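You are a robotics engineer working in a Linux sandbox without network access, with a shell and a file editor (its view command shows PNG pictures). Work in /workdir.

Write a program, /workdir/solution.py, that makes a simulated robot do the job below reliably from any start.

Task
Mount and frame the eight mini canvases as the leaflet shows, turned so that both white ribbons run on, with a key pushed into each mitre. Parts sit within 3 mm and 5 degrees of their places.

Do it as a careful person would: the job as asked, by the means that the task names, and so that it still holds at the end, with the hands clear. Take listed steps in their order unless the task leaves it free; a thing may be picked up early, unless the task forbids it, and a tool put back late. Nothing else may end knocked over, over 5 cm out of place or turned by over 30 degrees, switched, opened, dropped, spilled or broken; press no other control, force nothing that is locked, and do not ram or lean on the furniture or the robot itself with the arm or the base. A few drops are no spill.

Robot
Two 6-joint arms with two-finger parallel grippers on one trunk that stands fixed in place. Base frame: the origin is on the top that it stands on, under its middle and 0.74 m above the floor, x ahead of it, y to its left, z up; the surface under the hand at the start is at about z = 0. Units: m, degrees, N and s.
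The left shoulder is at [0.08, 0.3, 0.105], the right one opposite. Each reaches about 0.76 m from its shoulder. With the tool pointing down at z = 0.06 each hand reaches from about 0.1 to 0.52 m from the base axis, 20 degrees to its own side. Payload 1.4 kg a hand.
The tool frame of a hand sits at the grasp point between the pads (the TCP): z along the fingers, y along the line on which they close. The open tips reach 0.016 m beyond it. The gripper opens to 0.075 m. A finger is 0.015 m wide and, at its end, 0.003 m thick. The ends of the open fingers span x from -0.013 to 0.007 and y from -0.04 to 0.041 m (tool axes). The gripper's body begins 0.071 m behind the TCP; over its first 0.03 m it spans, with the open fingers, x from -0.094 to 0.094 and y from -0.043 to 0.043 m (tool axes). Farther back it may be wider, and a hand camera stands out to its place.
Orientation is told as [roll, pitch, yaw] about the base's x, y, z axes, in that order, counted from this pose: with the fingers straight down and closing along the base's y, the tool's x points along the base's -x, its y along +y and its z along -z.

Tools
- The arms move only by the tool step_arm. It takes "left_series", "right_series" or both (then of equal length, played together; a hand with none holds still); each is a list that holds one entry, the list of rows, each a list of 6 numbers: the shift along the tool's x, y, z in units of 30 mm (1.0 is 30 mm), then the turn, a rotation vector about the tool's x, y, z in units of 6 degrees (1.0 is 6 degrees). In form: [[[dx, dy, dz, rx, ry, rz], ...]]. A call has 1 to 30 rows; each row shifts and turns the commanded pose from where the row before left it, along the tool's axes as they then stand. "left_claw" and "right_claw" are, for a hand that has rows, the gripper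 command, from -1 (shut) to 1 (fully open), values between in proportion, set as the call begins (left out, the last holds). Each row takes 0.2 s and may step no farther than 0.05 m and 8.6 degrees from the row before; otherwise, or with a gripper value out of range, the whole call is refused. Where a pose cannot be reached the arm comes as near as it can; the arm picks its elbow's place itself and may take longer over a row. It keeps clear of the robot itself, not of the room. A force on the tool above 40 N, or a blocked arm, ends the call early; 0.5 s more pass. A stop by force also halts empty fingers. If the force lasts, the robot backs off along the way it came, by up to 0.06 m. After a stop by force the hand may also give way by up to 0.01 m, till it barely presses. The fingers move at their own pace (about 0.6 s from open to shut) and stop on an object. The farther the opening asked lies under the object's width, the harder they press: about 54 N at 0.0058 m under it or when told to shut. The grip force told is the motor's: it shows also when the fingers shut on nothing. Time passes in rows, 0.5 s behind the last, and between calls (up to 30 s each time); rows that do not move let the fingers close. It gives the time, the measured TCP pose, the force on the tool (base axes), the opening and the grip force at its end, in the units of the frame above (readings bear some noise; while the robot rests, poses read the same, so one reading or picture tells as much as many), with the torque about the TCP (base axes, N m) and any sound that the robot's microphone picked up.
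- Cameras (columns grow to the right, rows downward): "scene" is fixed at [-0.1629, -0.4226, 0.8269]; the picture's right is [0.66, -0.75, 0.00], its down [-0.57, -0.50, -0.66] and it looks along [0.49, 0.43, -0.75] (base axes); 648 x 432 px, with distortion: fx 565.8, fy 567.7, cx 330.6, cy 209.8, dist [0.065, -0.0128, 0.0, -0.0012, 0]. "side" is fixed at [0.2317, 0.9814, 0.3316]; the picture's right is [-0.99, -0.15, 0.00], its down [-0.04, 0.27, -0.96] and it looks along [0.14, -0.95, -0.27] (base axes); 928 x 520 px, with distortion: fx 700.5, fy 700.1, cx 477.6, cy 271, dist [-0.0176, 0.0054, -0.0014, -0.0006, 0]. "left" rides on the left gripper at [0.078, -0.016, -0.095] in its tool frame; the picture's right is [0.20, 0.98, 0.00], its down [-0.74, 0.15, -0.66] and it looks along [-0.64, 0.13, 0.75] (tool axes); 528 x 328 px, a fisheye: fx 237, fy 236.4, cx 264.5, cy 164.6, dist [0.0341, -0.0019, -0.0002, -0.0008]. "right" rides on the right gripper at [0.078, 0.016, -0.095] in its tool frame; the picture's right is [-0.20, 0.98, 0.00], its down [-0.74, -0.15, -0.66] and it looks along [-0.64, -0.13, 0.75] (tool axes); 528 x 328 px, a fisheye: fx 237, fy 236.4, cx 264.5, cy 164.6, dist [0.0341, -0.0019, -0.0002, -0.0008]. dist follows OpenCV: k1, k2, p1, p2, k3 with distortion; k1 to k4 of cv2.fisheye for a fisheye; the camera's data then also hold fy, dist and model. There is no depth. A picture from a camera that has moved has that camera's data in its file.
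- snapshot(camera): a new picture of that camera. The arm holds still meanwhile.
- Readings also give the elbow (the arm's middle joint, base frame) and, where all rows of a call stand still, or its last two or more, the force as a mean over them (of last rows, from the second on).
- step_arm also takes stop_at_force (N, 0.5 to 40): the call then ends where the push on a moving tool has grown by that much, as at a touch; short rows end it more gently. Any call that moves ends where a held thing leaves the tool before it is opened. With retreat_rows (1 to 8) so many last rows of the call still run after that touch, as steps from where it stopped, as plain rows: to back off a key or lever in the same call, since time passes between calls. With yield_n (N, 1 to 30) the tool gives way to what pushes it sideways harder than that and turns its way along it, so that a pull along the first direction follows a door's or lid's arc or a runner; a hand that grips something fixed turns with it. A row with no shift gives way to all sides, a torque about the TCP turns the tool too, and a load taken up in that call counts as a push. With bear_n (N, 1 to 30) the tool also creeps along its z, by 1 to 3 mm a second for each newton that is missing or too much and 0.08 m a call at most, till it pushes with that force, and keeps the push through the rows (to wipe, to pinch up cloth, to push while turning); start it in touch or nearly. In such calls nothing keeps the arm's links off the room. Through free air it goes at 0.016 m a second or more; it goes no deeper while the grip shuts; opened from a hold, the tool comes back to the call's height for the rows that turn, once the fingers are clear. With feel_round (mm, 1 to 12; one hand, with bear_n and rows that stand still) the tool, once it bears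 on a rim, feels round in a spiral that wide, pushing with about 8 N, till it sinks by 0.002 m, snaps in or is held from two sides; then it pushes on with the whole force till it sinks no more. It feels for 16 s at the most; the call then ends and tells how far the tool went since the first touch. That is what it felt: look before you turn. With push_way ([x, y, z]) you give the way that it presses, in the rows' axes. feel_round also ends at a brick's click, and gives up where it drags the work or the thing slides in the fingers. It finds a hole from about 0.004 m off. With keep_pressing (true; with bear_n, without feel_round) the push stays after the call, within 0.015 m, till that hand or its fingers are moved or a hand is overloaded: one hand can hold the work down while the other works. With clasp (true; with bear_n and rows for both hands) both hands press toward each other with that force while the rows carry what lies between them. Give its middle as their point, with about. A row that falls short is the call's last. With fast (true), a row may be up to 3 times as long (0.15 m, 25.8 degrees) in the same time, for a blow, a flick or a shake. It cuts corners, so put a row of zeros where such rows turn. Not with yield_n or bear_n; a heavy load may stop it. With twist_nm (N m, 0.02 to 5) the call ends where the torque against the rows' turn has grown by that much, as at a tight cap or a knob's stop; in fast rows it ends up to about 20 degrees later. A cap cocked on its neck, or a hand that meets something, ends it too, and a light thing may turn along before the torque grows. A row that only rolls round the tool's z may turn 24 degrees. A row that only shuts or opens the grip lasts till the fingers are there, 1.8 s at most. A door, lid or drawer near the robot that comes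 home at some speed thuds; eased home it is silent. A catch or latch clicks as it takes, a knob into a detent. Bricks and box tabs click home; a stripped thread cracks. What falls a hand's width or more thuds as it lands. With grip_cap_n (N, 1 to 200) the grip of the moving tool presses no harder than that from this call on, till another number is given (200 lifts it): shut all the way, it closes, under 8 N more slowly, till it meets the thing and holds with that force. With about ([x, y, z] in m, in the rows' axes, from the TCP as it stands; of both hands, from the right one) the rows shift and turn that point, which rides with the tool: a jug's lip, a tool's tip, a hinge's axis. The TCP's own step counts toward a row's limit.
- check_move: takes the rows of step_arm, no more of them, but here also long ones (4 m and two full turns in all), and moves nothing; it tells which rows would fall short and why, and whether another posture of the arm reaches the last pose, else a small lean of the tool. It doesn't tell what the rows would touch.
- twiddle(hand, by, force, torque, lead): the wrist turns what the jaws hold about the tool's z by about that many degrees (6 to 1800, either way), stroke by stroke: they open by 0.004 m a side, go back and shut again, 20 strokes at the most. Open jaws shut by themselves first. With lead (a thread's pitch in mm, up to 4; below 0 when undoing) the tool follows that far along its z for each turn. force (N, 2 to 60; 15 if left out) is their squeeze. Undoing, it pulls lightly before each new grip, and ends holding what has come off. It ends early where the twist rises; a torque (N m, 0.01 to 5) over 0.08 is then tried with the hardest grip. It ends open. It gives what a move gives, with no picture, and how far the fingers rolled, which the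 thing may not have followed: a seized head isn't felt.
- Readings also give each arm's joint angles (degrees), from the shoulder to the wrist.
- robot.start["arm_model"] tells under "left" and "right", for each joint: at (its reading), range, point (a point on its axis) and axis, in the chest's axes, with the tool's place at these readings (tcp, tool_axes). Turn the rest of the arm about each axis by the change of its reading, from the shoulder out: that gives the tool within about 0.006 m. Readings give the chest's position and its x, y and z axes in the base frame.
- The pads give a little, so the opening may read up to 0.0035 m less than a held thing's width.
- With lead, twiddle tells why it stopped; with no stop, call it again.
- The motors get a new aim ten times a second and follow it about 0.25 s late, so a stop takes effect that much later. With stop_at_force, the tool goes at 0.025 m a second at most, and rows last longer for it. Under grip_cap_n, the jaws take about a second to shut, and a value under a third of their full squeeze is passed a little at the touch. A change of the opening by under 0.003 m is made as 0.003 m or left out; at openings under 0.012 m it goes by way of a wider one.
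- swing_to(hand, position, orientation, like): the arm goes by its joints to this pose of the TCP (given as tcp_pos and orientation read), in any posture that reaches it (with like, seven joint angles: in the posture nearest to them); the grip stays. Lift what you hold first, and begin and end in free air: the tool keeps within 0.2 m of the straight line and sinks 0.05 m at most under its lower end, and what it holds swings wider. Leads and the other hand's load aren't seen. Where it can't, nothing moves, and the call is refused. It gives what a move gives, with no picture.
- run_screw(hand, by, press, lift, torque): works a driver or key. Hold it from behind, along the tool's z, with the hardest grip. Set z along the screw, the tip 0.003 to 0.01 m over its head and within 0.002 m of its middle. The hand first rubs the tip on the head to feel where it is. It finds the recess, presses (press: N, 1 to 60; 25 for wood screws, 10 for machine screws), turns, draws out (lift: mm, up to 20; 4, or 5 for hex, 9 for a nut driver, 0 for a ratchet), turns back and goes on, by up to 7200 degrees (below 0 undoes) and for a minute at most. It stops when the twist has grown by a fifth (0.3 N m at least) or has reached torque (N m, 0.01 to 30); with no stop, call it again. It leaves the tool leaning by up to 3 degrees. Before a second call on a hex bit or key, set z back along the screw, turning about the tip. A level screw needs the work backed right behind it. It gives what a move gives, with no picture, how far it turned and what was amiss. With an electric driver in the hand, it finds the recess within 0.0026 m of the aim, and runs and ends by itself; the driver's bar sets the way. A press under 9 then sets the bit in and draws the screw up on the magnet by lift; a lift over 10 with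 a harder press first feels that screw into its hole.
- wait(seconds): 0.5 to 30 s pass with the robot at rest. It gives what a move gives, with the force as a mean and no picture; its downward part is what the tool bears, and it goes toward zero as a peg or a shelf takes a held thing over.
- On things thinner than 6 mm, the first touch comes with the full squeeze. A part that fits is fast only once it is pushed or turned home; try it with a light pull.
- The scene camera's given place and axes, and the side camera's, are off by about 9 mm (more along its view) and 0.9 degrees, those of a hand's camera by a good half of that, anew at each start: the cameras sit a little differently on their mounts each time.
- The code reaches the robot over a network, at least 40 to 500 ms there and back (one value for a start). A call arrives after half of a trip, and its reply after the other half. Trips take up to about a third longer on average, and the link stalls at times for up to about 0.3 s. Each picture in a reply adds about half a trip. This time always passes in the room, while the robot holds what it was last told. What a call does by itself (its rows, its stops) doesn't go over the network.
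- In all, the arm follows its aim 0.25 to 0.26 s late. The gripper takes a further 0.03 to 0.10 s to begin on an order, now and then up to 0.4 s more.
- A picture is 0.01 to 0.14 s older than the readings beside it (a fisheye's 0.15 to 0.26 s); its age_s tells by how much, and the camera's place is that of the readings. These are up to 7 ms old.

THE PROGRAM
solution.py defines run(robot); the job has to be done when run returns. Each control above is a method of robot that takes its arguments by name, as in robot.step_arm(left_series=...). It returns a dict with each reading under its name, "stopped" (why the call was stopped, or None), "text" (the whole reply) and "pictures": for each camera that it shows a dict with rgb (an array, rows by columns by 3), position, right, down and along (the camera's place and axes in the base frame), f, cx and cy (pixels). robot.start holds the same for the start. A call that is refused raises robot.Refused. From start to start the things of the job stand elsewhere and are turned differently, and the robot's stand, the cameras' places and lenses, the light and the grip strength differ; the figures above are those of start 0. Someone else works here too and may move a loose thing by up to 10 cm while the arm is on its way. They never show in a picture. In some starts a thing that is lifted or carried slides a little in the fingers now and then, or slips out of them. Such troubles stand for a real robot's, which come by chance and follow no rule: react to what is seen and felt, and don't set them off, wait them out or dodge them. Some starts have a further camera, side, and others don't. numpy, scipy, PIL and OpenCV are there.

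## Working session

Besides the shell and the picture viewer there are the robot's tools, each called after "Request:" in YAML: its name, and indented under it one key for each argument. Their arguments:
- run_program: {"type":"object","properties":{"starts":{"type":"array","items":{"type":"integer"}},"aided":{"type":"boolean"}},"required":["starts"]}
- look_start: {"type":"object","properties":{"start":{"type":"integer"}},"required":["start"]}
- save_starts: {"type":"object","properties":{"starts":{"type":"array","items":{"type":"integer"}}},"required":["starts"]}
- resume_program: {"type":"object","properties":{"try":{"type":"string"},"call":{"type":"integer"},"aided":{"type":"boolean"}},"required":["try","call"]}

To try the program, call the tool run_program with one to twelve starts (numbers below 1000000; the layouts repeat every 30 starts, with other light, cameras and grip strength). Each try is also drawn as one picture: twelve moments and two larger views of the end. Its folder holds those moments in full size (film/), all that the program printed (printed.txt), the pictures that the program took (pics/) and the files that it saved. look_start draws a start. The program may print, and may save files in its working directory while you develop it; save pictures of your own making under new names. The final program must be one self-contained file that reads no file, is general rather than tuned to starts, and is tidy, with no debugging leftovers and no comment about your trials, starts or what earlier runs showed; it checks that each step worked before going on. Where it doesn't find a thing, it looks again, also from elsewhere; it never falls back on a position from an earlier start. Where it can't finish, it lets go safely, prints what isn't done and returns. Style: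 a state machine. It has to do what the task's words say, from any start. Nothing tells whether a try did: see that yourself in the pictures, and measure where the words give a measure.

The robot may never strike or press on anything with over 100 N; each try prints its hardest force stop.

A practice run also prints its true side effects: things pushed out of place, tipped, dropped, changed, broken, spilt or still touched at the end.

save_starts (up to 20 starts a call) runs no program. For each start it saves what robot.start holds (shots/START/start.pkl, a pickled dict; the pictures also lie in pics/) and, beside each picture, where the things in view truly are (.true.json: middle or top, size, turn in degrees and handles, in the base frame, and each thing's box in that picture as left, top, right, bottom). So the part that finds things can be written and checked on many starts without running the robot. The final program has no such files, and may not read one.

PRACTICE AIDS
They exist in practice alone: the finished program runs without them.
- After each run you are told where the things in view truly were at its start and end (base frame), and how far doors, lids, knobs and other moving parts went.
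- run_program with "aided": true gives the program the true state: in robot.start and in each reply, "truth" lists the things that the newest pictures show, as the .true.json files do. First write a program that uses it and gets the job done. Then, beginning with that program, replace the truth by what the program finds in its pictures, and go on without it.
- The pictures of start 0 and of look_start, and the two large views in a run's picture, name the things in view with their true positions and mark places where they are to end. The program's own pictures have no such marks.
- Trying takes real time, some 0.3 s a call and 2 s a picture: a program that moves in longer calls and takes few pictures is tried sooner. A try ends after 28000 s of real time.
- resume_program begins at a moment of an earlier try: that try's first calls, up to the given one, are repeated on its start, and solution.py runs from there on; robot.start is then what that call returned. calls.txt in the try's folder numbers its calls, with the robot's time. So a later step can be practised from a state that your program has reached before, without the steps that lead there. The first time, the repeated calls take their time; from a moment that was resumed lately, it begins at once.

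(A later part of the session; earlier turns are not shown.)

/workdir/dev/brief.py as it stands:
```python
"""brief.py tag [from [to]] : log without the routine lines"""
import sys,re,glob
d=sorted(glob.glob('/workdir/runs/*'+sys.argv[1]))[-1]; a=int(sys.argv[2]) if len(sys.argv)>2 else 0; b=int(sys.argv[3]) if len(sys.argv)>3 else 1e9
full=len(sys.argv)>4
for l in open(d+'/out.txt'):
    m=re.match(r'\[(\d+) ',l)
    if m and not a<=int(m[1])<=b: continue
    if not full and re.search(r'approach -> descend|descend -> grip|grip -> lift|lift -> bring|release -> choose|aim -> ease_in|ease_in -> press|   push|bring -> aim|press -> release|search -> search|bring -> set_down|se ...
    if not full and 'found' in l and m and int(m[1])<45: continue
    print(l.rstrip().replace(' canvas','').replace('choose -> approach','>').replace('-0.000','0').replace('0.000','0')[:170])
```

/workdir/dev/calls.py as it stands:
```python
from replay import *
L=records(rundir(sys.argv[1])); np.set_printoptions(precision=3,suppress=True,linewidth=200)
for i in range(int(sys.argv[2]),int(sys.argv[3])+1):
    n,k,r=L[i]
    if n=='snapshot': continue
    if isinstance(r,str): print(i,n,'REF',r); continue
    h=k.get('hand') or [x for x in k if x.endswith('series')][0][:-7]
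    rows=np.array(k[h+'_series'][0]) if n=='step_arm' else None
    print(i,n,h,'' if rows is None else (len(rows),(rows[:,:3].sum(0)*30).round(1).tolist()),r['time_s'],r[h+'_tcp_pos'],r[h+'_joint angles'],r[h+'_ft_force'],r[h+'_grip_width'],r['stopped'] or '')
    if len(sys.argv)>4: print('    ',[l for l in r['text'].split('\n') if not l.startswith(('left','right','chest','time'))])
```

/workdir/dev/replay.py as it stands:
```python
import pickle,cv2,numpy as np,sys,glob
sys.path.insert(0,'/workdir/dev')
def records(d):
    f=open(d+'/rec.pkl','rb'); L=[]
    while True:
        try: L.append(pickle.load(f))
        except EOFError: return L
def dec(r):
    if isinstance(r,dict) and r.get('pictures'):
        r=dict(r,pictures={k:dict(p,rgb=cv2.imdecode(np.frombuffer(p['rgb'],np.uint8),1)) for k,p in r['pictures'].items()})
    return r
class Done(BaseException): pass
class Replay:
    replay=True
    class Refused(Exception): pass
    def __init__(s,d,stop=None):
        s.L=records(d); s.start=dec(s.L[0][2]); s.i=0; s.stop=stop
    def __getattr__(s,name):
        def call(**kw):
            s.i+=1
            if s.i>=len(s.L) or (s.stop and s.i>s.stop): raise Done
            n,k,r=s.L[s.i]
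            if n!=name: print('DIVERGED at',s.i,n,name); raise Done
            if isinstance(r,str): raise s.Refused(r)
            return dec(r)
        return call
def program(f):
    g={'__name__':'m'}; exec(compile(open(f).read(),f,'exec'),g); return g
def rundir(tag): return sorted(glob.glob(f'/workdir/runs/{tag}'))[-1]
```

```bash
cd /workdir/dev && python calls.py 022_start71 486 515 | cut -c1-200; python calls.py 022_start71 493 494 v | cut -c1-400; python brief.py 022_start108 | cut -c1-150 | sed -n '12,75p'
```

```text
486 swing_to right  784.4 [0.2402, -0.1805, 0.0948] [11.0, 0.8, 0.0, 117.0, 73.3, 72.6, 53.3] [0.0, 0.6, -0.3] 0.03 
487 step_arm right (16, [-185.7, 286.0, 52.6]) 788.2 [0.5456, -0.0448, 0.064] [32.7, 52.4, 0.0, 45.2, 59.2, 117.4, 48.7] [-6.1, -3.7, -0.5] 0.03 
489 step_arm right (6, [2.3, 0.0, 52.4]) 790.4 [0.5705, -0.0517, 0.022] [30.8, 58.9, 0.0, 42.9, 54.5, 117.2, 46.3] [-6.8, -3.7, -0.7] 0.03 
491 step_arm right (3, [-17.4, 0.1, -15.6]) 791.9 [0.576, -0.0544, 0.0247] [30.2, 58.8, 0.0, 42.6, 53.9, 117.0, 46.3] [1.0, 1.1, 0.4] 0.03 
493 step_arm right (3, [11.6, -5.2, 5.0]) 793.4 [0.5757, -0.0539, 0.0244] [30.3, 58.9, 0.0, 42.6, 53.8, 117.1, 46.3] [1.0, -0.5, -0.2] 0.0154 
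494 step_arm right (3, [0.5, 0.4, 0.0]) 794.6 [0.5755, -0.0535, 0.0243] [30.3, 58.9, 0.0, 42.6, 53.8, 117.1, 46.3] [0.5, 0.0, 0.3] 0.0297 
495 step_arm right (14, [-19.3, -3.7, -31.6]) 798.0 [0.576, -0.054, 0.0735] [30.2, 65.5, 0.0, 18.2, 71.3, 117.0, 46.3] [-3.0, -1.8, 0.3] 0.0297 
496 swing_to right  799.3 [0.5761, -0.0535, 0.0748] [30.3, 65.4, 0.0, 18.2, 71.2, 117.1, 46.3] [-1.9, -1.2, -0.3] 0.0297 
497 step_arm right (7, [15.4, 2.6, -30.1]) 801.3 [0.5455, -0.0449, 0.0655] [32.8, 53.1, 0.0, 43.5, 60.7, 118.0, 49.4] [6.2, 4.7, 1.2] 0.0297 
499 step_arm right (7, [17.4, 0.4, 77.4]) 803.6 [0.5747, -0.0505, 0.0256] [30.9, 61.9, 0.0, 36.3, 58.9, 118.5, 49.7] [-6.5, -3.2, -0.8] 0.0297 
501 step_arm right (3, [-19.3, -1.3, -24.9]) 805.1 [0.5759, -0.0535, 0.0247] [30.4, 61.3, 0.0, 37.5, 57.9, 118.0, 49.5] [6.7, 4.8, -0.2] 0.0297 
503 step_arm right (3, [17.0, -4.3, 14.7]) 806.6 [0.5752, -0.0526, 0.0233] [30.5, 61.4, 0.0, 37.6, 57.9, 118.1, 49.6] [0.1, 0.9, -0.5] 0.0151 
504 step_arm right (3, [1.7, 0.4, 0.5]) 807.8 [0.575, -0.0518, 0.0234] [30.6, 61.4, 0.0, 37.6, 57.9, 118.1, 49.6] [0.7, 0.2, 0.6] 0.0301 
505 step_arm right (6, [-16.7, 2.9, -75.0]) 809.6 [0.5506, -0.0392, 0.0681] [33.2, 57.1, 0.0, 35.6, 65.2, 119.1, 52.5] [1.0, 1.1, -2.2] 0.0301 
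506 swing_to right  814.8 [0.5506, -0.0394, 0.0681] [33.1, 57.1, 0.0, 35.6, 65.2, 119.0, 52.5] [1.9, 0.8, 0.5] 0.0301 
507 step_arm right (7, [-11.7, -7.0, -15.2]) 816.8 [0.5461, -0.047, 0.0683] [31.6, 45.5, 0.0, 57.7, 47.3, 112.2, 35.8] [5.8, 4.7, 1.3] 0.0341 
509 step_arm right (7, [14.5, -3.2, 76.1]) 819.1 [0.5761, -0.0565, 0.0248] [29.0, 53.2, 0.0, 53.6, 43.5, 111.3, 33.9] [-6.9, -3.2, -1.2] 0.0341 
511 step_arm right (3, [0.7, -4.2, -10.1]) 820.6 [0.5771, -0.0561, 0.0261] [29.0, 53.2, 0.0, 53.6, 43.3, 111.4, 34.0] [-1.8, -0.9, -0.6] 0.0192 
512 step_arm right (9, [-22.0, -1.5, -32.6]) 823.0 [0.5768, -0.0567, 0.0762] [29.0, 53.6, 0.0, 41.4, 54.8, 111.4, 34.0] [-7.5, -4.7, -2.3] 0.0104 
513 swing_to right  823.8 [0.5763, -0.0558, 0.0768] [29.1, 53.6, 0.0, 41.3, 54.8, 111.4, 34.0] [-0.5, 0.4, -0.2] 0.0104 
514 swing_to left  824.6 [0.2808, 0.301, 0.2624] [-0.3, -29.8, 0.0, 99.9, 69.5, 89.7, -0.4] [0.0, -0.1, 0.3] 0.012 
515 swing_to right  825.5 [0.5761, -0.0555, 0.0768] [29.1, 53.6, 0.0, 41.3, 54.8, 111.4, 34.0] [-2.4, -1.3, -0.5] 0.0104 
493 step_arm right (3, [11.6, -5.2, 5.0]) 793.4 [0.5757, -0.0539, 0.0244] [30.3, 58.9, 0.0, 42.6, 53.8, 117.1, 46.3] [1.0, -0.5, -0.2] 0.0154 
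     []
494 step_arm right (3, [0.5, 0.4, 0.0]) 794.6 [0.5755, -0.0535, 0.0243] [30.3, 58.9, 0.0, 42.6, 53.8, 117.1, 46.3] [0.5, 0.0, 0.3] 0.0297 
     []
[134 232s]    MOVED orange (0.180 0.085 -0.001 y-89 t0)
[151 252s] > teal (0.510 -0.637 0 y-85 t0) right cost 1.44 pitch 28 STAGE (0.169 0.035 0.003 y-21 t0) sb0
[173 281s] > pink (0.585 0.054 0 y-107 t0) left cost 1.44 pitch 36 STAGE (0.139 -0.148 0.003 y167 t0) sb0
[200 315s] > blue (0.666 0.107 0 y-139 t0) left cost 2.56 pitch 48 STAGE (0.219 0.057 0.003 y124 t0) sb0
[214 342s]    LOST blue True
[215 345s] bring -> search
[217 348s]    found blue (0.677 0.109 0 y-164 t0) fallen roll 0
[217 348s] > blue (0.677 0.109 0 y-164 t0) left cost 2.29 pitch 48 STAGE (0.159 -0.125 0.003 y94 t0) sb1
[233 379s] > blue (0.159 -0.127 0 y94 t0) right cost 0.15 pitch 0 seat (0.356 -0.194 0.022 y-90 t0) sb1
[262 424s] choose -> inspect
[264 426s] inspect -> choose pu0.5/0.3 bl0.2/0.6 te0.5/0.2 gr0.2/0.4 pi0.5/0.4 re0.6/0.1 or0.5/0.3 ye0.9/0.3
[264 426s] > long bar (0.474 -0.224 0 y-88 t1) right cost 0.02 pitch 0 seat (0.406 -0.226 0.014 y-90 t0) sb0
[286 453s] > long bar (0.520 -0.226 0 y90 t0) right cost 1.44 pitch 10 STAGE (0.173 -0.040 0.003 y93 t0) sb0
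[308 486s] choose -> inspect
[310 490s]    MOVED purple (0.354 -0.128 0.018 y-90 t4)
[312 492s] inspect -> choose pu0.4/0.1 bl0.3/0.7 te0.4/0.2 gr0.3/0.3 pi0.5/0.4 re0.9/0.2 or0.6/0.4 ye1.0/0.3 lo0.5/0.2 lo0.6/0.5
[312 492s] > short bar (0.340 -0.435 0 y-180 t0) right cost 0.01 pitch 0 seat (0.324 -0.373 0.014 y180 t0) sb0
[332 518s] > short bar (0.336 -0.009 0 y-1 t0) right cost 0.03 pitch 0 seat (0.324 -0.079 0.014 y-0 t0) sb0
[356 545s] choose -> inspect
[358 548s] inspect -> choose pu0.5/0.3 bl0.3/0.6 te0.5/0.2 gr0.3/0.3 pi0.5/0.2 re0.7/0.2 or0.5/0.3 ye0.9/0.2 lo0.7/0.2 lo0.3/0.3 sh0.7/0.2 sh0.3/0.5
[358 548s] > key (0.323 0.043 0 y141 t0) right cost 0.14 pitch 10 seat (0.403 -0.371 0.028 y45 t0) sb0
[386 579s] > key (0.467 0.081 0 y30 t0) left cost 0.29 pitch 10 seat (0.244 -0.082 0.028 y45 t0) sb0
[413 612s] > key (0.190 -0.290 0 y-22 t0) right cost 0.60 pitch 10 seat (0.244 -0.371 0.028 y-45 t0) sb0
[440 646s] > key (0.146 -0.311 0 y-58 t0) right cost 1.88 pitch 19 STAGE (0.109 -0.550 0.003 y-174 t0) sb0
[450 665s] !! lift Interrupted stopped in row 9 (right hand): the held thing left the tool; the commanded pose is now the measured one
[452 666s]    LOST key True
[452 666s] recover -> search
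[454 669s]    found key (0.200 -0.363 0 y-26 t0) fallen roll 0
[454 669s] > key (0.200 -0.363 0 y-26 t0) right cost 1.94 pitch 10 STAGE (0.238 -0.504 0.003 y-106 t0) sb1
[463 687s] !! grip Interrupted stopped in row 3 (right hand): the held thing left the tool; the commanded pose is now the measured one
[466 691s] recover -> search
[466 691s] > key (0.200 -0.363 0 y-26 t0) right cost 2.18 pitch 10 STAGE (0.208 -0.513 0.003 y3 t0) sb2
[469 698s]    LOST key False
[469 698s] approach -> search
[471 702s]    found key (0.179 -0.371 0 y-118 t0) fallen roll 0
[471 702s] > key (0.179 -0.371 0 y-118 t0) right cost 1.37 pitch 15 STAGE (0.155 -0.495 0.003 y-59 t0) sb3
[488 738s] > key (0.169 -0.097 0 y93 t0) right cost 0.62 pitch 10 seat (0.403 -0.082 0.028 y135 t0) sb3
[513 766s] ease_in -> withdraw [ 0.04 -0.54 11.94 -1.01 -0.22 -0.17] m0 n0 [-5.  -2.7  2. ]
[514 767s] withdraw -> aim
[523 775s] ease_in -> withdraw [-0.10 -0.68 11.07 -1.28  0.36  0.00] m1 n0 [-0.2 -0.5  6.8]
[524 776s] withdraw -> aim
[537 787s] ease_in -> withdraw [-0.37  0.68 11.11 -0.39  0.26 -0.25] m2 n0 [-2.4 -1.2  7.8]
[539 790s] withdraw -> bring
[550 799s] ease_in -> withdraw [ 0.20 -1.46 12.18 -0.95  0.14  0.18] m3 n0 [-1.2 -1.3  9.1]
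[551 800s] withdraw -> aim
[576 820s] ease_in -> withdraw [ 0.58  0.76 13.15 -0.53  0.37  0.16] m4 n0 [-0.4  0.2  8. ]
[577 822s] withdraw -> aim
[588 831s] ease_in -> withdraw [-0.67 -0.67 13.12 -1.05  0.28 -0.03] m5 n0 [-1.1  0.4  9.5]
[590 834s] withdraw -> bring
[596 845s] > key (0.144 -0.536 0 y5 t0) right cost 0.16 pitch 10 seat (0.404 -0.082 0.028 y135 t0) sb5
[627 877s] ease_in -> withdraw [-0.38 -0.26 12.01 -0.94  0.46  0.27] m0 n0 [-5.6 -2.9  2.5]
[628 878s] withdraw -> aim
[641 889s] ease_in -> withdraw [-0.12 -0.30 10.90 -1.07  0.15  0.01] m1 n0 [-2.3 -1.7  7.8]
[642 890s] withdraw -> aim
[655 901s] ease_in -> withdraw [-0.15 -0.01 11.54 -0.93  0.15 -0.21] m2 n0 [-0.9 -1.1  8.4]
[657 904s] withdraw -> bring
[678 921s] ease_in -> withdraw [-0.40 -1.49 12.70 -1.30  0.18  0.02] m3 n0 [ 0.8 -1.5  7.9]
[679 923s] withdraw -> aim
[688 930s] ease_in -> withdraw [ 0.34 -1.03 12.70 -1.23  0.08  0.07] m4 n0 [0.7 0.  8.9]
[689 932s] withdraw -> aim
[714 952s] ease_in -> withdraw [-0.60 -0.58 12.59 -0.81  0.24 -0.15] m5 n0 [-1.4 -0.7  8.2]
[716 955s] withdraw -> bring
[722 966s] > key (0.145 -0.536 0 y5 t0) right cost 0.40 pitch 0 seat (0.403 -0.081 0.028 y135 t0) sb8
[743 990s] ease_in -> withdraw [-0.18 -0.54 11.11 -0.72  0.69  0.18] m0 n0 [ 2.   1.5 11.6]
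```

```bash
cd /workdir/dev && python brief.py 022_start108 488 530 f | cut -c1-170;  python brief.py 022_start108 740 | cut -c1-150; python brief.py 022_start79 530 560 f | cut -c1-260; cat /tmp/s1.txt /tmp/s2.txt
```

```text
[488 738s] set_down -> choose
[488 738s] > key (0.169 -0.097 0 y93 t0) right cost 0.62 pitch 10 seat (0.403 -0.082 0.028 y135 t0) sb3
[491 743s] approach -> descend [  1.62  -0.86 -49.26  -0.01   0.21  -0.67]
[493 746s] descend -> grip [-0.38  0.12  0.37 -0.02  0.07  0.00]
[494 747s] grip -> lift 0.0226
[496 749s] lift -> bring
[498 753s] bring -> aim key (0.403 -0.083 0.069 y135 t0) right cost 0.03 pitch 9 seat (0.403 -0.082 0.028 y135 t0) sb3
[511 764s] aim -> ease_in [ 0.23 -0.49 11.58 -1.62 -0.20 -0.46] m0 n4 [-4.6 -2.8  2.7]
[513 766s]    push [0.  0.  2.6] [ 0.04 -0.54 11.94 -1.01 -0.22 -0.17] [-5.  -2.7  2. ]
[513 766s] ease_in -> withdraw [ 0.04 -0.54 11.94 -1.01 -0.22 -0.17] m0 n0 [-5.  -2.7  2. ]
[514 767s] withdraw -> aim
[521 773s] aim -> ease_in [-0.10 -0.54 11.14 -0.95  0.35 -0.02] m1 n1 [-2.9 -2.   3.6]
[523 775s]    push [0.  0.  2.1] [-0.10 -0.68 11.07 -1.28  0.36  0.00] [-0.2 -0.5  6.8]
[523 775s] ease_in -> withdraw [-0.10 -0.68 11.07 -1.28  0.36  0.00] m1 n0 [-0.2 -0.5  6.8]
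[524 776s] withdraw -> aim
[743 990s] ease_in -> withdraw [-0.18 -0.54 11.11 -0.72  0.69  0.18] m0 n0 [ 2.   1.5 11.6]
[744 992s] withdraw -> aim
[753 1000s] ease_in -> withdraw [-0.17  0.18 10.26 -0.43  0.27  0.23] m1 n0 [ 4.1  3.5 13. ]
[754 1002s] withdraw -> aim
[763 1010s] ease_in -> withdraw [-0.08  0.60 10.70 -0.13  0.18  0.01] m2 n0 [ 3.   2.4 10.3]
[765 1013s] withdraw -> bring
[780 1026s] ease_in -> withdraw [-0.25 -1.09 11.57 -0.69  0.41 -0.48] m3 n0 [-0.4  0.1 10.1]
[781 1027s] withdraw -> aim
[794 1038s] ease_in -> withdraw [ 0.14 -0.70 11.97 -0.89  0.36 -0.35] m4 n0 [ 0.4  0.7 10.1]
[795 1039s] withdraw -> aim
[826 1066s] press -> withdraw [ 0.44  1.64  2.69  0.09  0.24 -0.01] m5 n0 [ 1.9  1.7 13.4]
[828 1069s] withdraw -> bring
[834 1081s] > key (0.116 -0.514 0 y45 t0) right cost 1.30 pitch 0 seat (0.404 -0.081 0.028 y135 t0) sb11
[863 1111s] ease_in -> withdraw [-0.21 -0.31 10.76 -0.68  0.34 -0.05] m0 n0 [-0.8 -0.8 10.6]
[864 1113s] withdraw -> aim
[886 1132s] choose -> inspect
[888 1136s] inspect -> None pu0.6/0.1 bl0.2/0.6 te0.6/0.1 gr0.3/0.2 pi0.6/0.1 re0.4/0.2 or0.5/0.3 ye0.7/0.1 lo0.6/0.2 lo0.7/0.6 sh0.6/0.3 sh0.7/0.4 ke
[543 893s] aim -> ease_in [-0.60 -0.18  6.14  0.16  0.80  0.40] m0 n5 [-1.7  0.7  0.6]
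[543 893s] ease_in -> press [-0.60 -0.18  6.14  0.16  0.80  0.40] m0 n0 [-1.7  0.7  0.6]
[545 895s]    push [ 0.  0. -3.] [-0.41 -0.13  0.51  0.48  0.24 -0.25] [ 3.  -1.9  3.2]
[545 895s] press -> release [-0.41 -0.13  0.51  0.48  0.24 -0.25] m0 n0 [ 3.  -1.9  3.2]
[548 899s] release -> choose [-0.42 -0.08  0.73  0.38  0.28 -0.40] m0 n0 [ 1.5  0.4 -0.8]
[548 899s] choose -> inspect
[550 902s]    MOVED long bar (0.407 0.024 0.019 y-90 t1)
[552 906s] inspect -> choose pu0.4/0.3 bl0.3/0.4 te0.7/0.2 gr0.3/0.3 pi0.6/0.4 re0.5/0.2 or0.5/0.2 ye0.5/0.2 lo0.4/0.2 lo0.7/0.4 sh0.8/1.1 sh0.4/0.4 ke1.1/0.5 ke0.9/0.5 k
[552 906s] > key (0.404 -0.119 0.028 y-135 t2) right cost 0.48 pitch 0 seat (0.404 -0.119 0.028 y45 t0) sb2
[556 915s]    LOST key False
[556 915s] approach -> search
[558 918s] search -> search missing key
[560 922s] search -> search missing key
```

```bash
cd /workdir; ls; ls runs | tail -20; cat /tmp/s1.txt /tmp/s2.txt; ls runs/022_start*/snaps.pkl; wc -l src/*; ps aux | grep python | head
```

```text
dev
pics
runs
shots
solution.py
src
start0
truth_tab.py
v
020_start78
020_start84
020_start87
020_start98
021_start0
021_start29
021_start63
021_start76
022_start103
022_start108
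022_start114
022_start66
022_start71
022_start77
022_start79
022_start80
022_start82
022_start86
022_start88
022_start95
   110 src/a_geometry.py
    76 src/b_kinematics.py
   375 src/c_vision.py
   164 src/d_shapes.py
   200 src/e_arm.py
    82 src/f_belief.py
   137 src/g_scene.py
   321 src/h_planner.py
   117 src/i_hands.py
   208 src/j_views.py
   210 src/k_finder.py
   504 src/l_job.py
  2504 total
agent     9566  0.0  0.0   4320  2692 ?        S    05:02   0:00 grep pythonls: cannot access 'runs/022_start*/snaps.pkl': No such file or directory
```

```bash
cd /workdir; cat src/a_geometry.py src/b_kinematics.py src/c_vision.py
```

```text
import collections
import contextlib
import functools
import itertools

import cv2
import numpy as np
from scipy.linalg import block_diag
from scipy.spatial import ConvexHull
from scipy.spatial.transform import Rotation

MM = 1e-3
DEG = np.pi / 180


# --------------------------------------------------------------------------------------
# Rigid motions (4 x 4 matrices)
# --------------------------------------------------------------------------------------

def pose(position=(0, 0, 0), rotation=None):
    T = np.eye(4)
    T[:3, 3] = position
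    if rotation is not None:
        T[:3, :3] = rotation
    return T


def turn(axis, angle):
    """A turn about the x (0), y (1) or z (2) axis; an array of angles gives an array of turns."""
    T = np.zeros(np.shape(angle) + (4, 4))
    i, j = (axis + 1) % 3, (axis + 2) % 3
    T[..., axis, axis] = T[..., 3, 3] = 1
    T[..., i, i] = T[..., j, j] = np.cos(angle)
    T[..., j, i] = np.sin(angle)
    T[..., i, j] = -T[..., j, i]
    return T


def shift(x=0.0, y=0.0, z=0.0):
    return pose((x, y, z))


def flat(x, y, yaw, z=0.0):
    """A level pose."""
    return shift(x, y, z) @ turn(2, yaw)


def inv(T):
    return pose(-T[:3, :3].T @ T[:3, 3], T[:3, :3].T)


def apply(T, points):
    """Moves points by a pose, or by each of an array of poses."""
    return np.asarray(points) @ T[..., :3, :3].swapaxes(-1, -2) + (T[:, None, :3, 3] if T.ndim > 2 else T[:3, 3])


def from_vector(v):
    """A pose from a shift and a rotation vector."""
    return pose(v[:3], cv2.Rodrigues(np.array(v[3:6], float))[0])


def from_vectors(shifts, turns):
    """Poses from arrays of shifts and of rotation vectors."""
    T = np.tile(np.eye(4), (len(shifts), 1, 1))
    T[:, :3, 3], T[:, :3, :3] = shifts, Rotation.from_rotvec(turns).as_matrix()
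    return T


def to_vector(T):
    return np.r_[T[:3, 3], Rotation.from_matrix(T[:3, :3]).as_rotvec()]


def yaw_of(T):
    return np.arctan2(T[1, 0] - T[0, 1], T[0, 0] + T[1, 1])


def tilt_of(T):
    return np.arccos(np.clip(T[2, 2], -1, 1))


def wrap(angle, period=2 * np.pi):
    return (angle + period / 2) % period - period / 2


def unit(v):
    return v / (np.linalg.norm(v, axis=-1, keepdims=True) + 1e-12)


def cross_matrix(v):
    return np.array([[0, -v[2], v[1]], [v[2], 0, -v[0]], [-v[1], v[0], 0]])


def carry_over(T):
    """Takes a small motion, told in the frame T, to the frame that T is given in."""
    A = np.zeros((6, 6))
    A[:3, :3] = A[3:, 3:] = T[:3, :3]
    A[:3, 3:] = cross_matrix(T[:3, 3]) @ T[:3, :3]
    return A


def spread(shifts_mm, turns_deg):
    """The covariance of a small motion with these standard deviations."""
    return np.diag(np.r_[np.broadcast_to(shifts_mm, 3) * MM, np.broadcast_to(turns_deg, 3) * DEG] ** 2)


def orthonormal(M):
    U, _, Vt = np.linalg.svd(M)
    return U @ Vt


# --------------------------------------------------------------------------------------
# The arms' kinematics. `side` is +1 for the left arm and -1 for the right one
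# --------------------------------------------------------------------------------------

DOWN = turn(1, np.pi)  # the tool's axes at roll = pitch = yaw = 0
UPPER_ARM, FOREARM, FOREARM_DROP, WRIST = 0.264, 0.245, 0.06, 0.074
WRIST_TO_TOOL = np.array([0.044, 0.0, 0.1663])
JOINT_AXES = (2, 1, 1, 1, 0, 2)
JOINT_STEPS = ((0, 0, 0), (0.02, 0, 0), (0, 0, UPPER_ARM), (-FOREARM_DROP, 0, FOREARM), (0, 0, WRIST), (0, 0, 0))
JOINT_LOW = np.array([-148, -88, 2, -88, 2, -118]) * DEG
JOINT_HIGH = np.array([173, 118, 175, 88, 178, 118]) * DEG


def shoulder(side):
    return np.array([0.06, 0.3 * side, 0.105])


def joint_signs(side):
    return np.array([-side, 1, 1, 1, -side, -side])


def links(q, side):
    """The frames of the six joints and of the tool, for joint angles of shape (..., 6)."""
    angles = (q - (0, 0, 0, 0, np.pi / 2, 0)) * joint_signs(side)
    T, frames = pose(shoulder(side)), []
    for j in range(6):
        T = T @ pose(JOINT_STEPS[j]) @ turn(JOINT_AXES[j], angles[..., j])
        frames.append(T)
    return frames + [T @ pose(WRIST_TO_TOOL)]


def forward(q, side):
    return links(q, side)[-1]


def backward(T, side):
    """Joint angles for tool poses of shape (..., 4, 4); NaN where the arm is too short."""
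    R = T[..., :3, :3]
    wrist = T[..., :3, 3] - R @ WRIST_TO_TOOL - shoulder(side)
    heading = np.arctan2(wrist[..., 1], wrist[..., 0])
    M = turn(2, -heading)[..., :3, :3] @ R
    lean = -np.arcsin(np.clip(M[..., 1, 2], -1, 1))
    pitch = np.arctan2(M[..., 0, 2], M[..., 2, 2]) % (2 * np.pi)
    rest = (turn(0, -lean) @ turn(1, -pitch))[..., :3, :3] @ M
    roll = np.arctan2(rest[..., 1, 0], rest[..., 0, 0])
    out = np.hypot(wrist[..., 0], wrist[..., 1]) - JOINT_STEPS[1][0] - WRIST * np.sin(pitch)
    up = wrist[..., 2] - WRIST * np.cos(pitch)
    lower = np.hypot(FOREARM, FOREARM_DROP)
    cosine = (out ** 2 + up ** 2 - UPPER_ARM ** 2 - lower ** 2) / (2 * UPPER_ARM * lower)
    bend = np.arccos(np.where(abs(cosine) < 1, cosine, np.nan))
    lift = np.arctan2(out, up) - np.arctan2(lower * np.sin(bend), UPPER_ARM + lower * np.cos(bend))
    elbow = bend + np.arctan2(FOREARM_DROP, FOREARM)
    return np.stack([-side * heading, lift, elbow, pitch - lift - elbow, np.pi / 2 - side * lean, -side * roll], -1)


def jacobian(q, side, point=None):
    """How a point of the hand (the TCP if none is given) shifts and turns with each joint."""
    frames = links(q, side)
    point = frames[-1][:3, 3] if point is None else point
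    axes = np.array([f[:3, a] for f, a in zip(frames, JOINT_AXES)]) * joint_signs(side)[:, None]
    return np.hstack([np.cross(axes, point - np.array([f[:3, 3] for f in frames[:6]])), axes]).T


def weight_torques(q, side):
    """Roughly what the arm's own weight puts on each joint (N m)."""
    frames = links(q, side)
    masses = ((1, (0, 0, 0.13), 1.2), (2, (-0.05, 0, 0.12), 1.0), (4, (0, 0, 0), 0.85), (6, (-0.035, 0, -0.09), 0.8))
    torques = np.zeros(np.shape(q))
    for link, centre, mass in masses:
        centre = frames[link][..., :3, :3] @ np.array(centre) + frames[link][..., :3, 3]
        for j in range(1, min(link, 5) + 1):
            lever, axis = centre - frames[j][..., :3, 3], frames[j][..., :3, JOINT_AXES[j]]
            torques[..., j] += 9.81 * mass * (lever[..., 0] * axis[..., 1] - lever[..., 1] * axis[..., 0])
    return torques * joint_signs(side)


# --------------------------------------------------------------------------------------
# Pictures, and fitting solid models to their edges
# --------------------------------------------------------------------------------------

MATERIALS = {  # rough colours of upward and of upright faces
    "table": ((125, 130, 130), (125, 130, 130)),
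    "finger": ((42, 42, 40), (42, 42, 40)),
    "board": ((58, 58, 56), (25, 25, 25)),
    "pale": ((222, 195, 140), (145, 118, 75)),
    "dowel": ((95, 70, 55), (45, 30, 22)),
    "bar": ((185, 140, 80), (105, 75, 38)),
    "hole": ((70, 48, 22), (70, 48, 22)),
    "shade": ((35, 25, 14), (35, 25, 14)),
    "key": ((85, 65, 55), (40, 31, 27)),
    "purple": ((105, 55, 160), (62, 30, 98)),
    "blue": ((40, 90, 195), (20, 48, 115)),
    "teal": ((30, 135, 145), (14, 78, 85)),
    "green": ((65, 155, 60), (36, 90, 32)),
    "pink": ((215, 110, 165), (135, 65, 100)),
    "red": ((185, 42, 42), (110, 22, 24)),
    "orange": ((225, 120, 45), (135, 68, 22)),
    "yellow": ((215, 195, 28), (130, 115, 14)),
}
GLARE = 0.8  # how far blur carries the bright side over an edge (pixels at full contrast)
CHROMA = 1.0  # the extra weight of hue over brightness when edges are compared


class Picture:
    """One picture with its lens. `pose` is where the camera is taken to be."""

    def __init__(self, data):
        self.rgb = np.asarray(data["rgb"], np.float32)
        axes = np.array([data["right"], data["down"], data["along"]], float).T
        self.pose = pose(data["position"], orthonormal(axes))
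        self.focal = np.array([data["f"], data.get("fy", data["f"])], float)
        self.centre = np.array([data["cx"], data["cy"]], float)
        self.dist = np.array(data.get("dist", np.zeros(5)), float)
        self.fisheye = data.get("model") == "fisheye"
        self.size = np.array(self.rgb.shape[1::-1])
        self.slopes = {}

    def project(self, points):
        """Pixels of points in the camera's axes."""
        x, y, z, k = points[..., 0], points[..., 1], points[..., 2], self.dist
        if self.fisheye:
            r = np.hypot(x, y) + 1e-12
            t = np.arctan2(r, z)
            s = np.minimum(t * t, 2.5)
            m = t * (1 + s * (k[0] + s * (k[1] + s * (k[2] + s * k[3])))) / r
            return np.stack([x * m, y * m], -1) * self.focal + self.centre
        z = np.maximum(z, 1e-6)
        x, y = np.clip(x / z, -1.8, 1.8), np.clip(y / z, -1.8, 1.8)
        s = x * x + y * y
        m = 1 + np.minimum(s, 2) * (k[0] + np.minimum(s, 2) * (k[1] + s * k[4]))
        u = x * m + 2 * k[2] * x * y + k[3] * (s + 2 * x * x)
        v = y * m + 2 * k[3] * x * y + k[2] * (s + 2 * y * y)
        return np.stack([u, v], -1) * self.focal + self.centre

    def rays(self, pixels):
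        """Unit rays, in the camera's axes, through pixels."""
        n, k = (np.asarray(pixels, float) - self.centre) / self.focal, self.dist
        if self.fisheye:
            t = r = np.linalg.norm(n, axis=-1, keepdims=True) + 1e-12
            for _ in range(4):
                s = np.minimum(t * t, 2.5)
                t = r / (1 + s * (k[0] + s * (k[1] + s * (k[2] + s * k[3]))))
            return np.concatenate([n * np.sin(t) / r, np.cos(t)], -1)
        rays = np.concatenate([n, np.ones_like(n[..., :1])], -1)
        for _ in range(6):
            rays[..., :2] -= (self.project(rays) - self.centre) / self.focal - n
        return unit(rays)

    def pixels(self, points):
        """Pixels of points in the base frame."""
        return self.project(apply(inv(self.pose), points))

    def inside(self, pixels, margin=3):
        ok = ((pixels >= margin) & (pixels <= self.size - 1 - margin)).all(-1)
        if self.fisheye:
            ok &= np.linalg.norm(pixels - self.centre, axis=-1) < self.size[0] / 2 - 6 - margin
        return ok

    def sample(self, pixels, image=None):
        """Colours at an array (rows, columns, 2) of pixels."""
        pixels = pixels.astype(np.float32)
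        return cv2.remap(self.rgb if image is None else image, pixels[..., 0], pixels[..., 1],
                         cv2.INTER_LINEAR, borderMode=cv2.BORDER_REPLICATE)

    def lookup(self, pixels, image):
        """The image's values at the nearest pixels; those outside it take its border's."""
        columns, rows = (np.clip(pixels[..., i] + 0.5, 0, self.size[i] - 1).astype(int) for i in (0, 1))
        return image[rows, columns]

    def lattice(self, step):
        """The middles of squares of step by step pixels."""
        return np.stack(np.meshgrid(*(np.arange(0, n, step) + (step - 1) / 2 for n in self.size)), -1)

    def slope(self, blur):
        """The colours' gradients along columns and rows."""
        if blur not in self.slopes:
            soft = cv2.GaussianBlur(self.rgb, (0, 0), blur)
            self.slopes[blur] = [cv2.Sobel(soft, -1, a, 1 - a, ksize=1) * (1.25 * blur) for a in (1, 0)]
        return self.slopes[blur]


class Convex:
    """A convex solid of one material."""

    def __init__(self, corners, material):
        corners = np.array(corners, float)
        self.corners, self.material = corners, material
        planes = np.unique(ConvexHull(corners).equations.round(7), axis=0)
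        self.normals, self.offsets = planes[:, :3], planes[:, 3]
        self.middle = (corners.min(0) + corners.max(0)) / 2
        self.radius = np.linalg.norm(corners - self.middle, axis=1).max()
        self.top, self.side = np.array(MATERIALS[material], np.float32)

    def hit(self, origin, rays):
        """Which rays meet the solid, how far away, and the normals there."""
        rate = rays @ self.normals.T
        depth = -(self.normals @ origin + self.offsets) / np.where(rate == 0, 1e-12, rate)
        entering = np.where(rate < 0, depth, -np.inf)
        enter, leave = entering.max(1), np.where(rate < 0, np.inf, depth).min(1)
        met = (enter < leave) & (enter > 0)
        return met, enter[met], self.normals[entering[met].argmax(1)]


class Shape:
    """Convex solids, and points with directions along the edges that pictures can show.

    `landmarks` are those of the points without which a match would be ambiguous.
    """

    def __init__(self):
        self.solids = []
        self.bounds = np.zeros((0, 4))
        self.points = np.zeros((0, 3))
        self.tangents = np.zeros((0, 3))
        self.landmarks = []

    def solid(self, corners, material):
        solid = Convex(corners, material)
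        self.solids.append(solid)
        self.bounds = np.vstack([self.bounds, np.r_[solid.middle, solid.radius]])

    def edge(self, a, b, spacing):
        a, b = np.array(a, float), np.array(b, float)
        n = max(1, int(round(np.linalg.norm(b - a) / spacing)))
        self.points = np.vstack([self.points, a + np.outer((np.arange(n) + 1) / (n + 1), b - a)])
        self.tangents = np.vstack([self.tangents, np.tile(unit(b - a), (n, 1))])

    def ring(self, outline, z, spacing):
        for a, b in zip(outline, np.roll(outline, -1, 0)):
            self.edge((*a, z), (*b, z), spacing)

    def uprights(self, outline, bottom, top, spacing):
        for corner in outline:
            self.edge((*corner, bottom), (*corner, top), spacing)

    def prism(self, outline, bottom, top, material, spacing=None):
        """An upright convex prism; with a spacing, its edges are looked for."""
        self.solid([(*c, z) for c in outline for z in (bottom, top)], material)
        if spacing:
            self.ring(outline, bottom, spacing)
            self.ring(outline, top, spacing)
            self.uprights(outline, bottom, top, spacing)

    def moved(self, T):
        shape = Shape()
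        for solid in self.solids:
            shape.solid(apply(T, solid.corners), solid.material)
        shape.points, shape.tangents = apply(T, self.points), self.tangents @ T[:3, :3].T
        shape.landmarks = self.landmarks
        return shape


@functools.cache
def skin(shape, count, margin=0.0):
    """The corners of a shape's hull, and points spread over it, each with its normal times its area."""
    corners = np.vstack([solid.corners for solid in shape.solids])
    corners = corners[ConvexHull(corners).vertices]
    corners = corners + margin * np.sign(corners - (corners.min(0) + corners.max(0)) / 2)
    hull = ConvexHull(corners)
    faces = corners[hull.simplices]
    areas = np.linalg.norm(np.cross(faces[:, 1] - faces[:, 0], faces[:, 2] - faces[:, 0]), axis=1) / 2
    chosen = np.searchsorted(np.cumsum(areas), (np.arange(count) + 0.5) / count * areas.sum())
    u, v = (np.outer(np.arange(count), (0.7548777, 0.5698403)) % 1).T
    shares = np.stack([1 - np.sqrt(u), np.sqrt(u) * (1 - v), np.sqrt(u) * v], 1)
    return corners, np.einsum("nk,nkc->nc", shares, faces[chosen]), hull.equations[chosen, :3] * areas.sum() / count


def rectangle(half_x, half_y, x=0.0, y=0.0):
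    return np.array([(1, 1), (-1, 1), (-1, -1), (1, -1)]) * (half_x, half_y) + (x, y)


def circle(radius, x=0.0, y=0.0, corners=12):
    a = np.arange(corners) * 2 * np.pi / corners
    return np.stack([x + radius * np.cos(a), y + radius * np.sin(a)], 1)


def look_along(camera, rays, things):
    """Casts rays (camera's axes) at (shape, pose) things. Gives depths and expected colours."""
    depth = np.full(len(rays), np.inf)
    colours = np.tile(np.array(MATERIALS["table"][0], np.float32), (len(rays), 1))
    if not len(rays):
        return depth, colours
    rays = rays @ camera[:3, :3].T
    axis = unit(rays.mean(0))
    cone = np.arccos(np.clip((rays @ axis).min(), -1, 1))
    for shape, T in things:
        middles = apply(T, shape.bounds[:, :3]) - camera[:3, 3]
        ratio = shape.bounds[:, 3] / np.linalg.norm(middles, axis=1)
        spans, middles = np.where(ratio < 1, np.arcsin(np.minimum(ratio, 1)), np.pi), unit(middles)
        origin = (camera[:3, 3] - T[:3, 3]) @ T[:3, :3]
        for i in np.flatnonzero(np.arccos(np.clip(middles @ axis, -1, 1)) < cone + spans):
            index, solid = np.flatnonzero(rays @ middles[i] > np.cos(spans[i])), shape.solids[i]
            if len(index):
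                met, far, normals = solid.hit(origin, rays[index] @ T[:3, :3])
                nearer = far < depth[index[met]]
                index, up = index[met][nearer], np.clip(normals[nearer] @ T[2, :3], 0, 1)[:, None] ** 2
                depth[index] = far[nearer]
                colours[index] = up * solid.top + (1 - up) * solid.side
    return depth, colours


PROFILE = np.arange(-3.25, 3.3, 0.5)


class Outline:
    """The edges of a shape that should show in a picture, each with its step in colour."""

    def __init__(self, picture, shape, T, others):
        seen = inv(picture.pose) @ T
        points, tangents = apply(seen, shape.points), shape.tangents @ seen[:3, :3].T
        pixels = picture.project(points)
        along = picture.project(points + 1e-4 * tangents) - pixels
        things = [(shape, T)] + list(others)
        distance = np.linalg.norm(points, axis=1)
        length = np.linalg.norm(along, axis=1) / 1e-4 * distance
        keep = np.flatnonzero(picture.inside(pixels) & (length > 0.25 * picture.focal[0]) & (points[:, 2] > 0))
        depth, _ = look_along(picture.pose, unit(points[keep]), things)
        keep = keep[depth > distance[keep] - 0.6 * MM]
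        normals = unit(along[keep])[:, ::-1] * (1, -1)
        across = pixels[keep, None] + PROFILE[:, None] * normals[:, None]
        _, colours = look_along(picture.pose, picture.rays(across.reshape(-1, 2)), things)
        colours = colours.reshape(len(keep), len(PROFILE), 3)
        middle = len(PROFILE) // 2
        step = colours[:, middle] - colours[:, middle - 1]
        hue = unit(step + CHROMA * (step - step.mean(1, keepdims=True)))
        steps = np.einsum("npc,nc->np", np.diff(colours, axis=1), hue)
        fine = np.linspace(-2, 2, 41)
        blurred = steps @ np.exp(-0.5 * ((PROFILE[1:, None] - 0.25 - fine) / 1.15) ** 2)
        bias = fine[blurred.argmax(1)]
        good = (np.linalg.norm(step, axis=1) > 12) & (abs(bias) < 1.5) & (blurred.max(1) > 10)
        self.picture, self.index = picture, keep[good]
        self.points, self.landmarks = shape.points[self.index], np.isin(self.index, shape.landmarks)
        self.normals, self.hue, self.bias = normals[good], hue[good], bias[good]
        self.strength = blurred.max(1)[good]
        self.noise = 0.35 + 0.6 * abs(self.bias) + 6 / self.strength

    def place(self, T):
        """The edges' pixels with the shape at T, and their rates (6, edges, 2) under small motions."""
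        seen = inv(self.picture.pose) @ T
        moved = apply(seen, self.points) + 1e-5 * np.vstack([np.zeros(3), seen[:3, :3].T])[:, None]
        pixels = self.picture.project(moved)
        rates = (pixels[1:] - pixels[0]) / 1e-5
        turns = np.cross(self.points.T[:, :, None], rates, axis=0)
        return pixels[0], np.concatenate([rates, turns])

    def scores(self, pixels, blur):
        """How well the picture shows each edge at (trials, edges, 2) pixels, from about 0 to 1."""
        dx, dy = (self.picture.sample(pixels, g) for g in self.picture.slope(blur))
        weights = (self.hue / (0.6 * self.strength + 5)[:, None]).astype(np.float32)
        step = np.einsum("tnc,nc->tn", dx, weights * self.normals[:, :1].astype(np.float32))
        step += np.einsum("tnc,nc->tn", dy, weights * self.normals[:, 1:].astype(np.float32))
        return np.clip(step, -0.3, 1)

    def search(self, pixels, reach):
        """The offset of the best edge near each pixel, and whether there is one."""
        offsets = np.arange(-reach - 2, reach + 2.1, 0.5)
        across = pixels[:, None] + offsets[:, None] * self.normals[:, None]
        aside = self.normals[:, None, ::-1] * (1, -1)
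        colours = sum(self.picture.sample(across + s * aside) for s in (-1, 0, 1)) / 3
        values = np.einsum("npc,nc->np", colours, self.hue)
        rise = (values[:, 3:] + values[:, 2:-1] - values[:, 1:-2] - values[:, :-3]) * 1.3
        places = offsets[2:-3] + 0.25
        left, mid, right = rise[:, :-2], rise[:, 1:-1], rise[:, 2:]
        worth = np.minimum(mid / self.strength[:, None], 0.8)
        worth *= np.exp(-0.5 * ((places - self.bias[:, None]) / reach) ** 2)
        worth[(mid < left) | (mid < right)] = -1
        rows, best = np.arange(len(pixels)), worth.argmax(1)
        left, mid, right = left[rows, best], mid[rows, best], right[rows, best]
        fraction = np.clip((left - right) / np.minimum(left - 2 * mid + right, -1e-6), -1, 1)
        found = (worth[rows, best] > 0) & (mid > np.maximum(5, 0.2 * self.strength))
        before, after = (np.einsum("nc,nc->n", colours[rows, best + i], abs(self.hue)) + 1 for i in (0, 5))
        contrast = abs(after - before) / (after + before) * self.hue.sum(1) / abs(self.hue).sum(1)
        return places[best] + 0.25 * fraction - self.bias + GLARE * contrast, found


class Fit:
    """Brings shapes onto a picture's edges.

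    `bodies` are (shape, guessed pose) pairs and `covariance` is that of their small motions,
    each in its own axes. `others` only hide things. `motion` is the result, `shares` tell
    how much of each outline was found and `counts` how many edge points that is.
    """

    def __init__(self, picture, bodies, covariance, others=()):
        self.picture, self.bodies, self.others = picture, bodies, list(others)
        self.covariance = covariance
        self.motion = np.zeros(6 * len(bodies))
        self.information = np.zeros_like(covariance)
        self.shares, self.counts = np.zeros(len(bodies)), np.zeros(len(bodies), int)
        self.errors = {}
        self.trace()
        if self.outlines:
            self.seek()
            for reaches in ((4, 2.5), (1.5, 1.5)):
                self.trace()
                for reach in reaches:
                    self.refine(reach)

    def pose(self, i=0):
        return self.bodies[i][1] @ from_vector(self.motion[6 * i:6 * i + 6])

    def trace(self):
        placed = [(shape, self.pose(i)) for i, (shape, _) in enumerate(self.bodies)]
        outlines = {i: Outline(self.picture, *body, placed[:i] + placed[i + 1:] + self.others)
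                    for i, body in enumerate(placed)}
        self.outlines = {i: outline for i, outline in outlines.items() if len(outline.points) >= 5}

    def seek(self):
        """Where the guess may be many pixels off, tries random motions, from coarse to fine."""
        placed = {i: outline.place(self.pose(i)) for i, outline in self.outlines.items()}
        values, axes = np.linalg.eigh(self.covariance)
        root = axes * np.sqrt(np.maximum(values, 0))
        rates = {i: np.einsum("kj,knc->jnc", root[6 * i:6 * i + 6], placed[i][1]) for i in placed}
        width = np.sqrt(np.median(np.concatenate([(r ** 2).sum((0, 2)) for r in rates.values()])))
        total = sum(len(outline.points) for outline in self.outlines.values())
        chance, best, scale = np.random.default_rng(0), np.zeros((1, len(root))), 1.2
        while width * scale > 1.6:
            blur = min((1.5, 2.5, 4, 6), key=lambda b: abs(b - 0.4 * width * scale))
            n = int(np.clip(60 * width * scale, 200, 1200))
            trials = best[chance.integers(len(best), size=n)] + scale * chance.normal(size=(n, len(root)))
            trials[:len(best)] = best
            scores = sum(outline.scores(placed[i][0] + np.tensordot(trials, rates[i], 1), blur).sum(1)
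                         for i, outline in self.outlines.items()) / total
            best, scale = trials[np.argsort(-scores)[:5]], 0.42 * scale
        self.motion = root @ best[0]

    def refine(self, reach):
        edges = {}
        for i, outline in self.outlines.items():
            pixels, rates = outline.place(self.pose(i))
            offsets, found = outline.search(pixels, reach)
            slopes = np.einsum("knc,nc->nk", rates, outline.normals)
            edges[i] = offsets + slopes @ self.motion[6 * i:6 * i + 6], slopes, found
        for scale in (reach, reach / 1.5, reach / 2):
            self.information, pull = np.zeros_like(self.covariance), np.zeros_like(self.motion)
            for i, (targets, slopes, found) in edges.items():
                block = slice(6 * i, 6 * i + 6)
                misses = targets - slopes @ self.motion[block]
                weights = 0.5 * found / self.outlines[i].noise ** 2 / (1 + (misses / (0.7 * scale)) ** 2) ** 2
                self.information[block, block] = slopes.T @ (slopes * weights[:, None])
                pull[block] = slopes.T @ (weights * targets)
            identity = np.eye(len(pull))
            self.motion = np.linalg.solve(self.covariance @ self.information + identity, self.covariance @ pull)
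        self.shares[:], self.counts[:] = 0, 0
        for i, (targets, slopes, found) in edges.items():
            self.errors[i] = np.where(found, targets - slopes @ self.motion[6 * i:6 * i + 6], 9.0)
            matched, landmarks = abs(self.errors[i]) < 1.0, self.outlines[i].landmarks
            self.counts[i] = matched.sum()
            self.shares[i] = min(matched.mean(), 1.4 * matched[landmarks].mean() if landmarks.sum() > 5 else 1)
```

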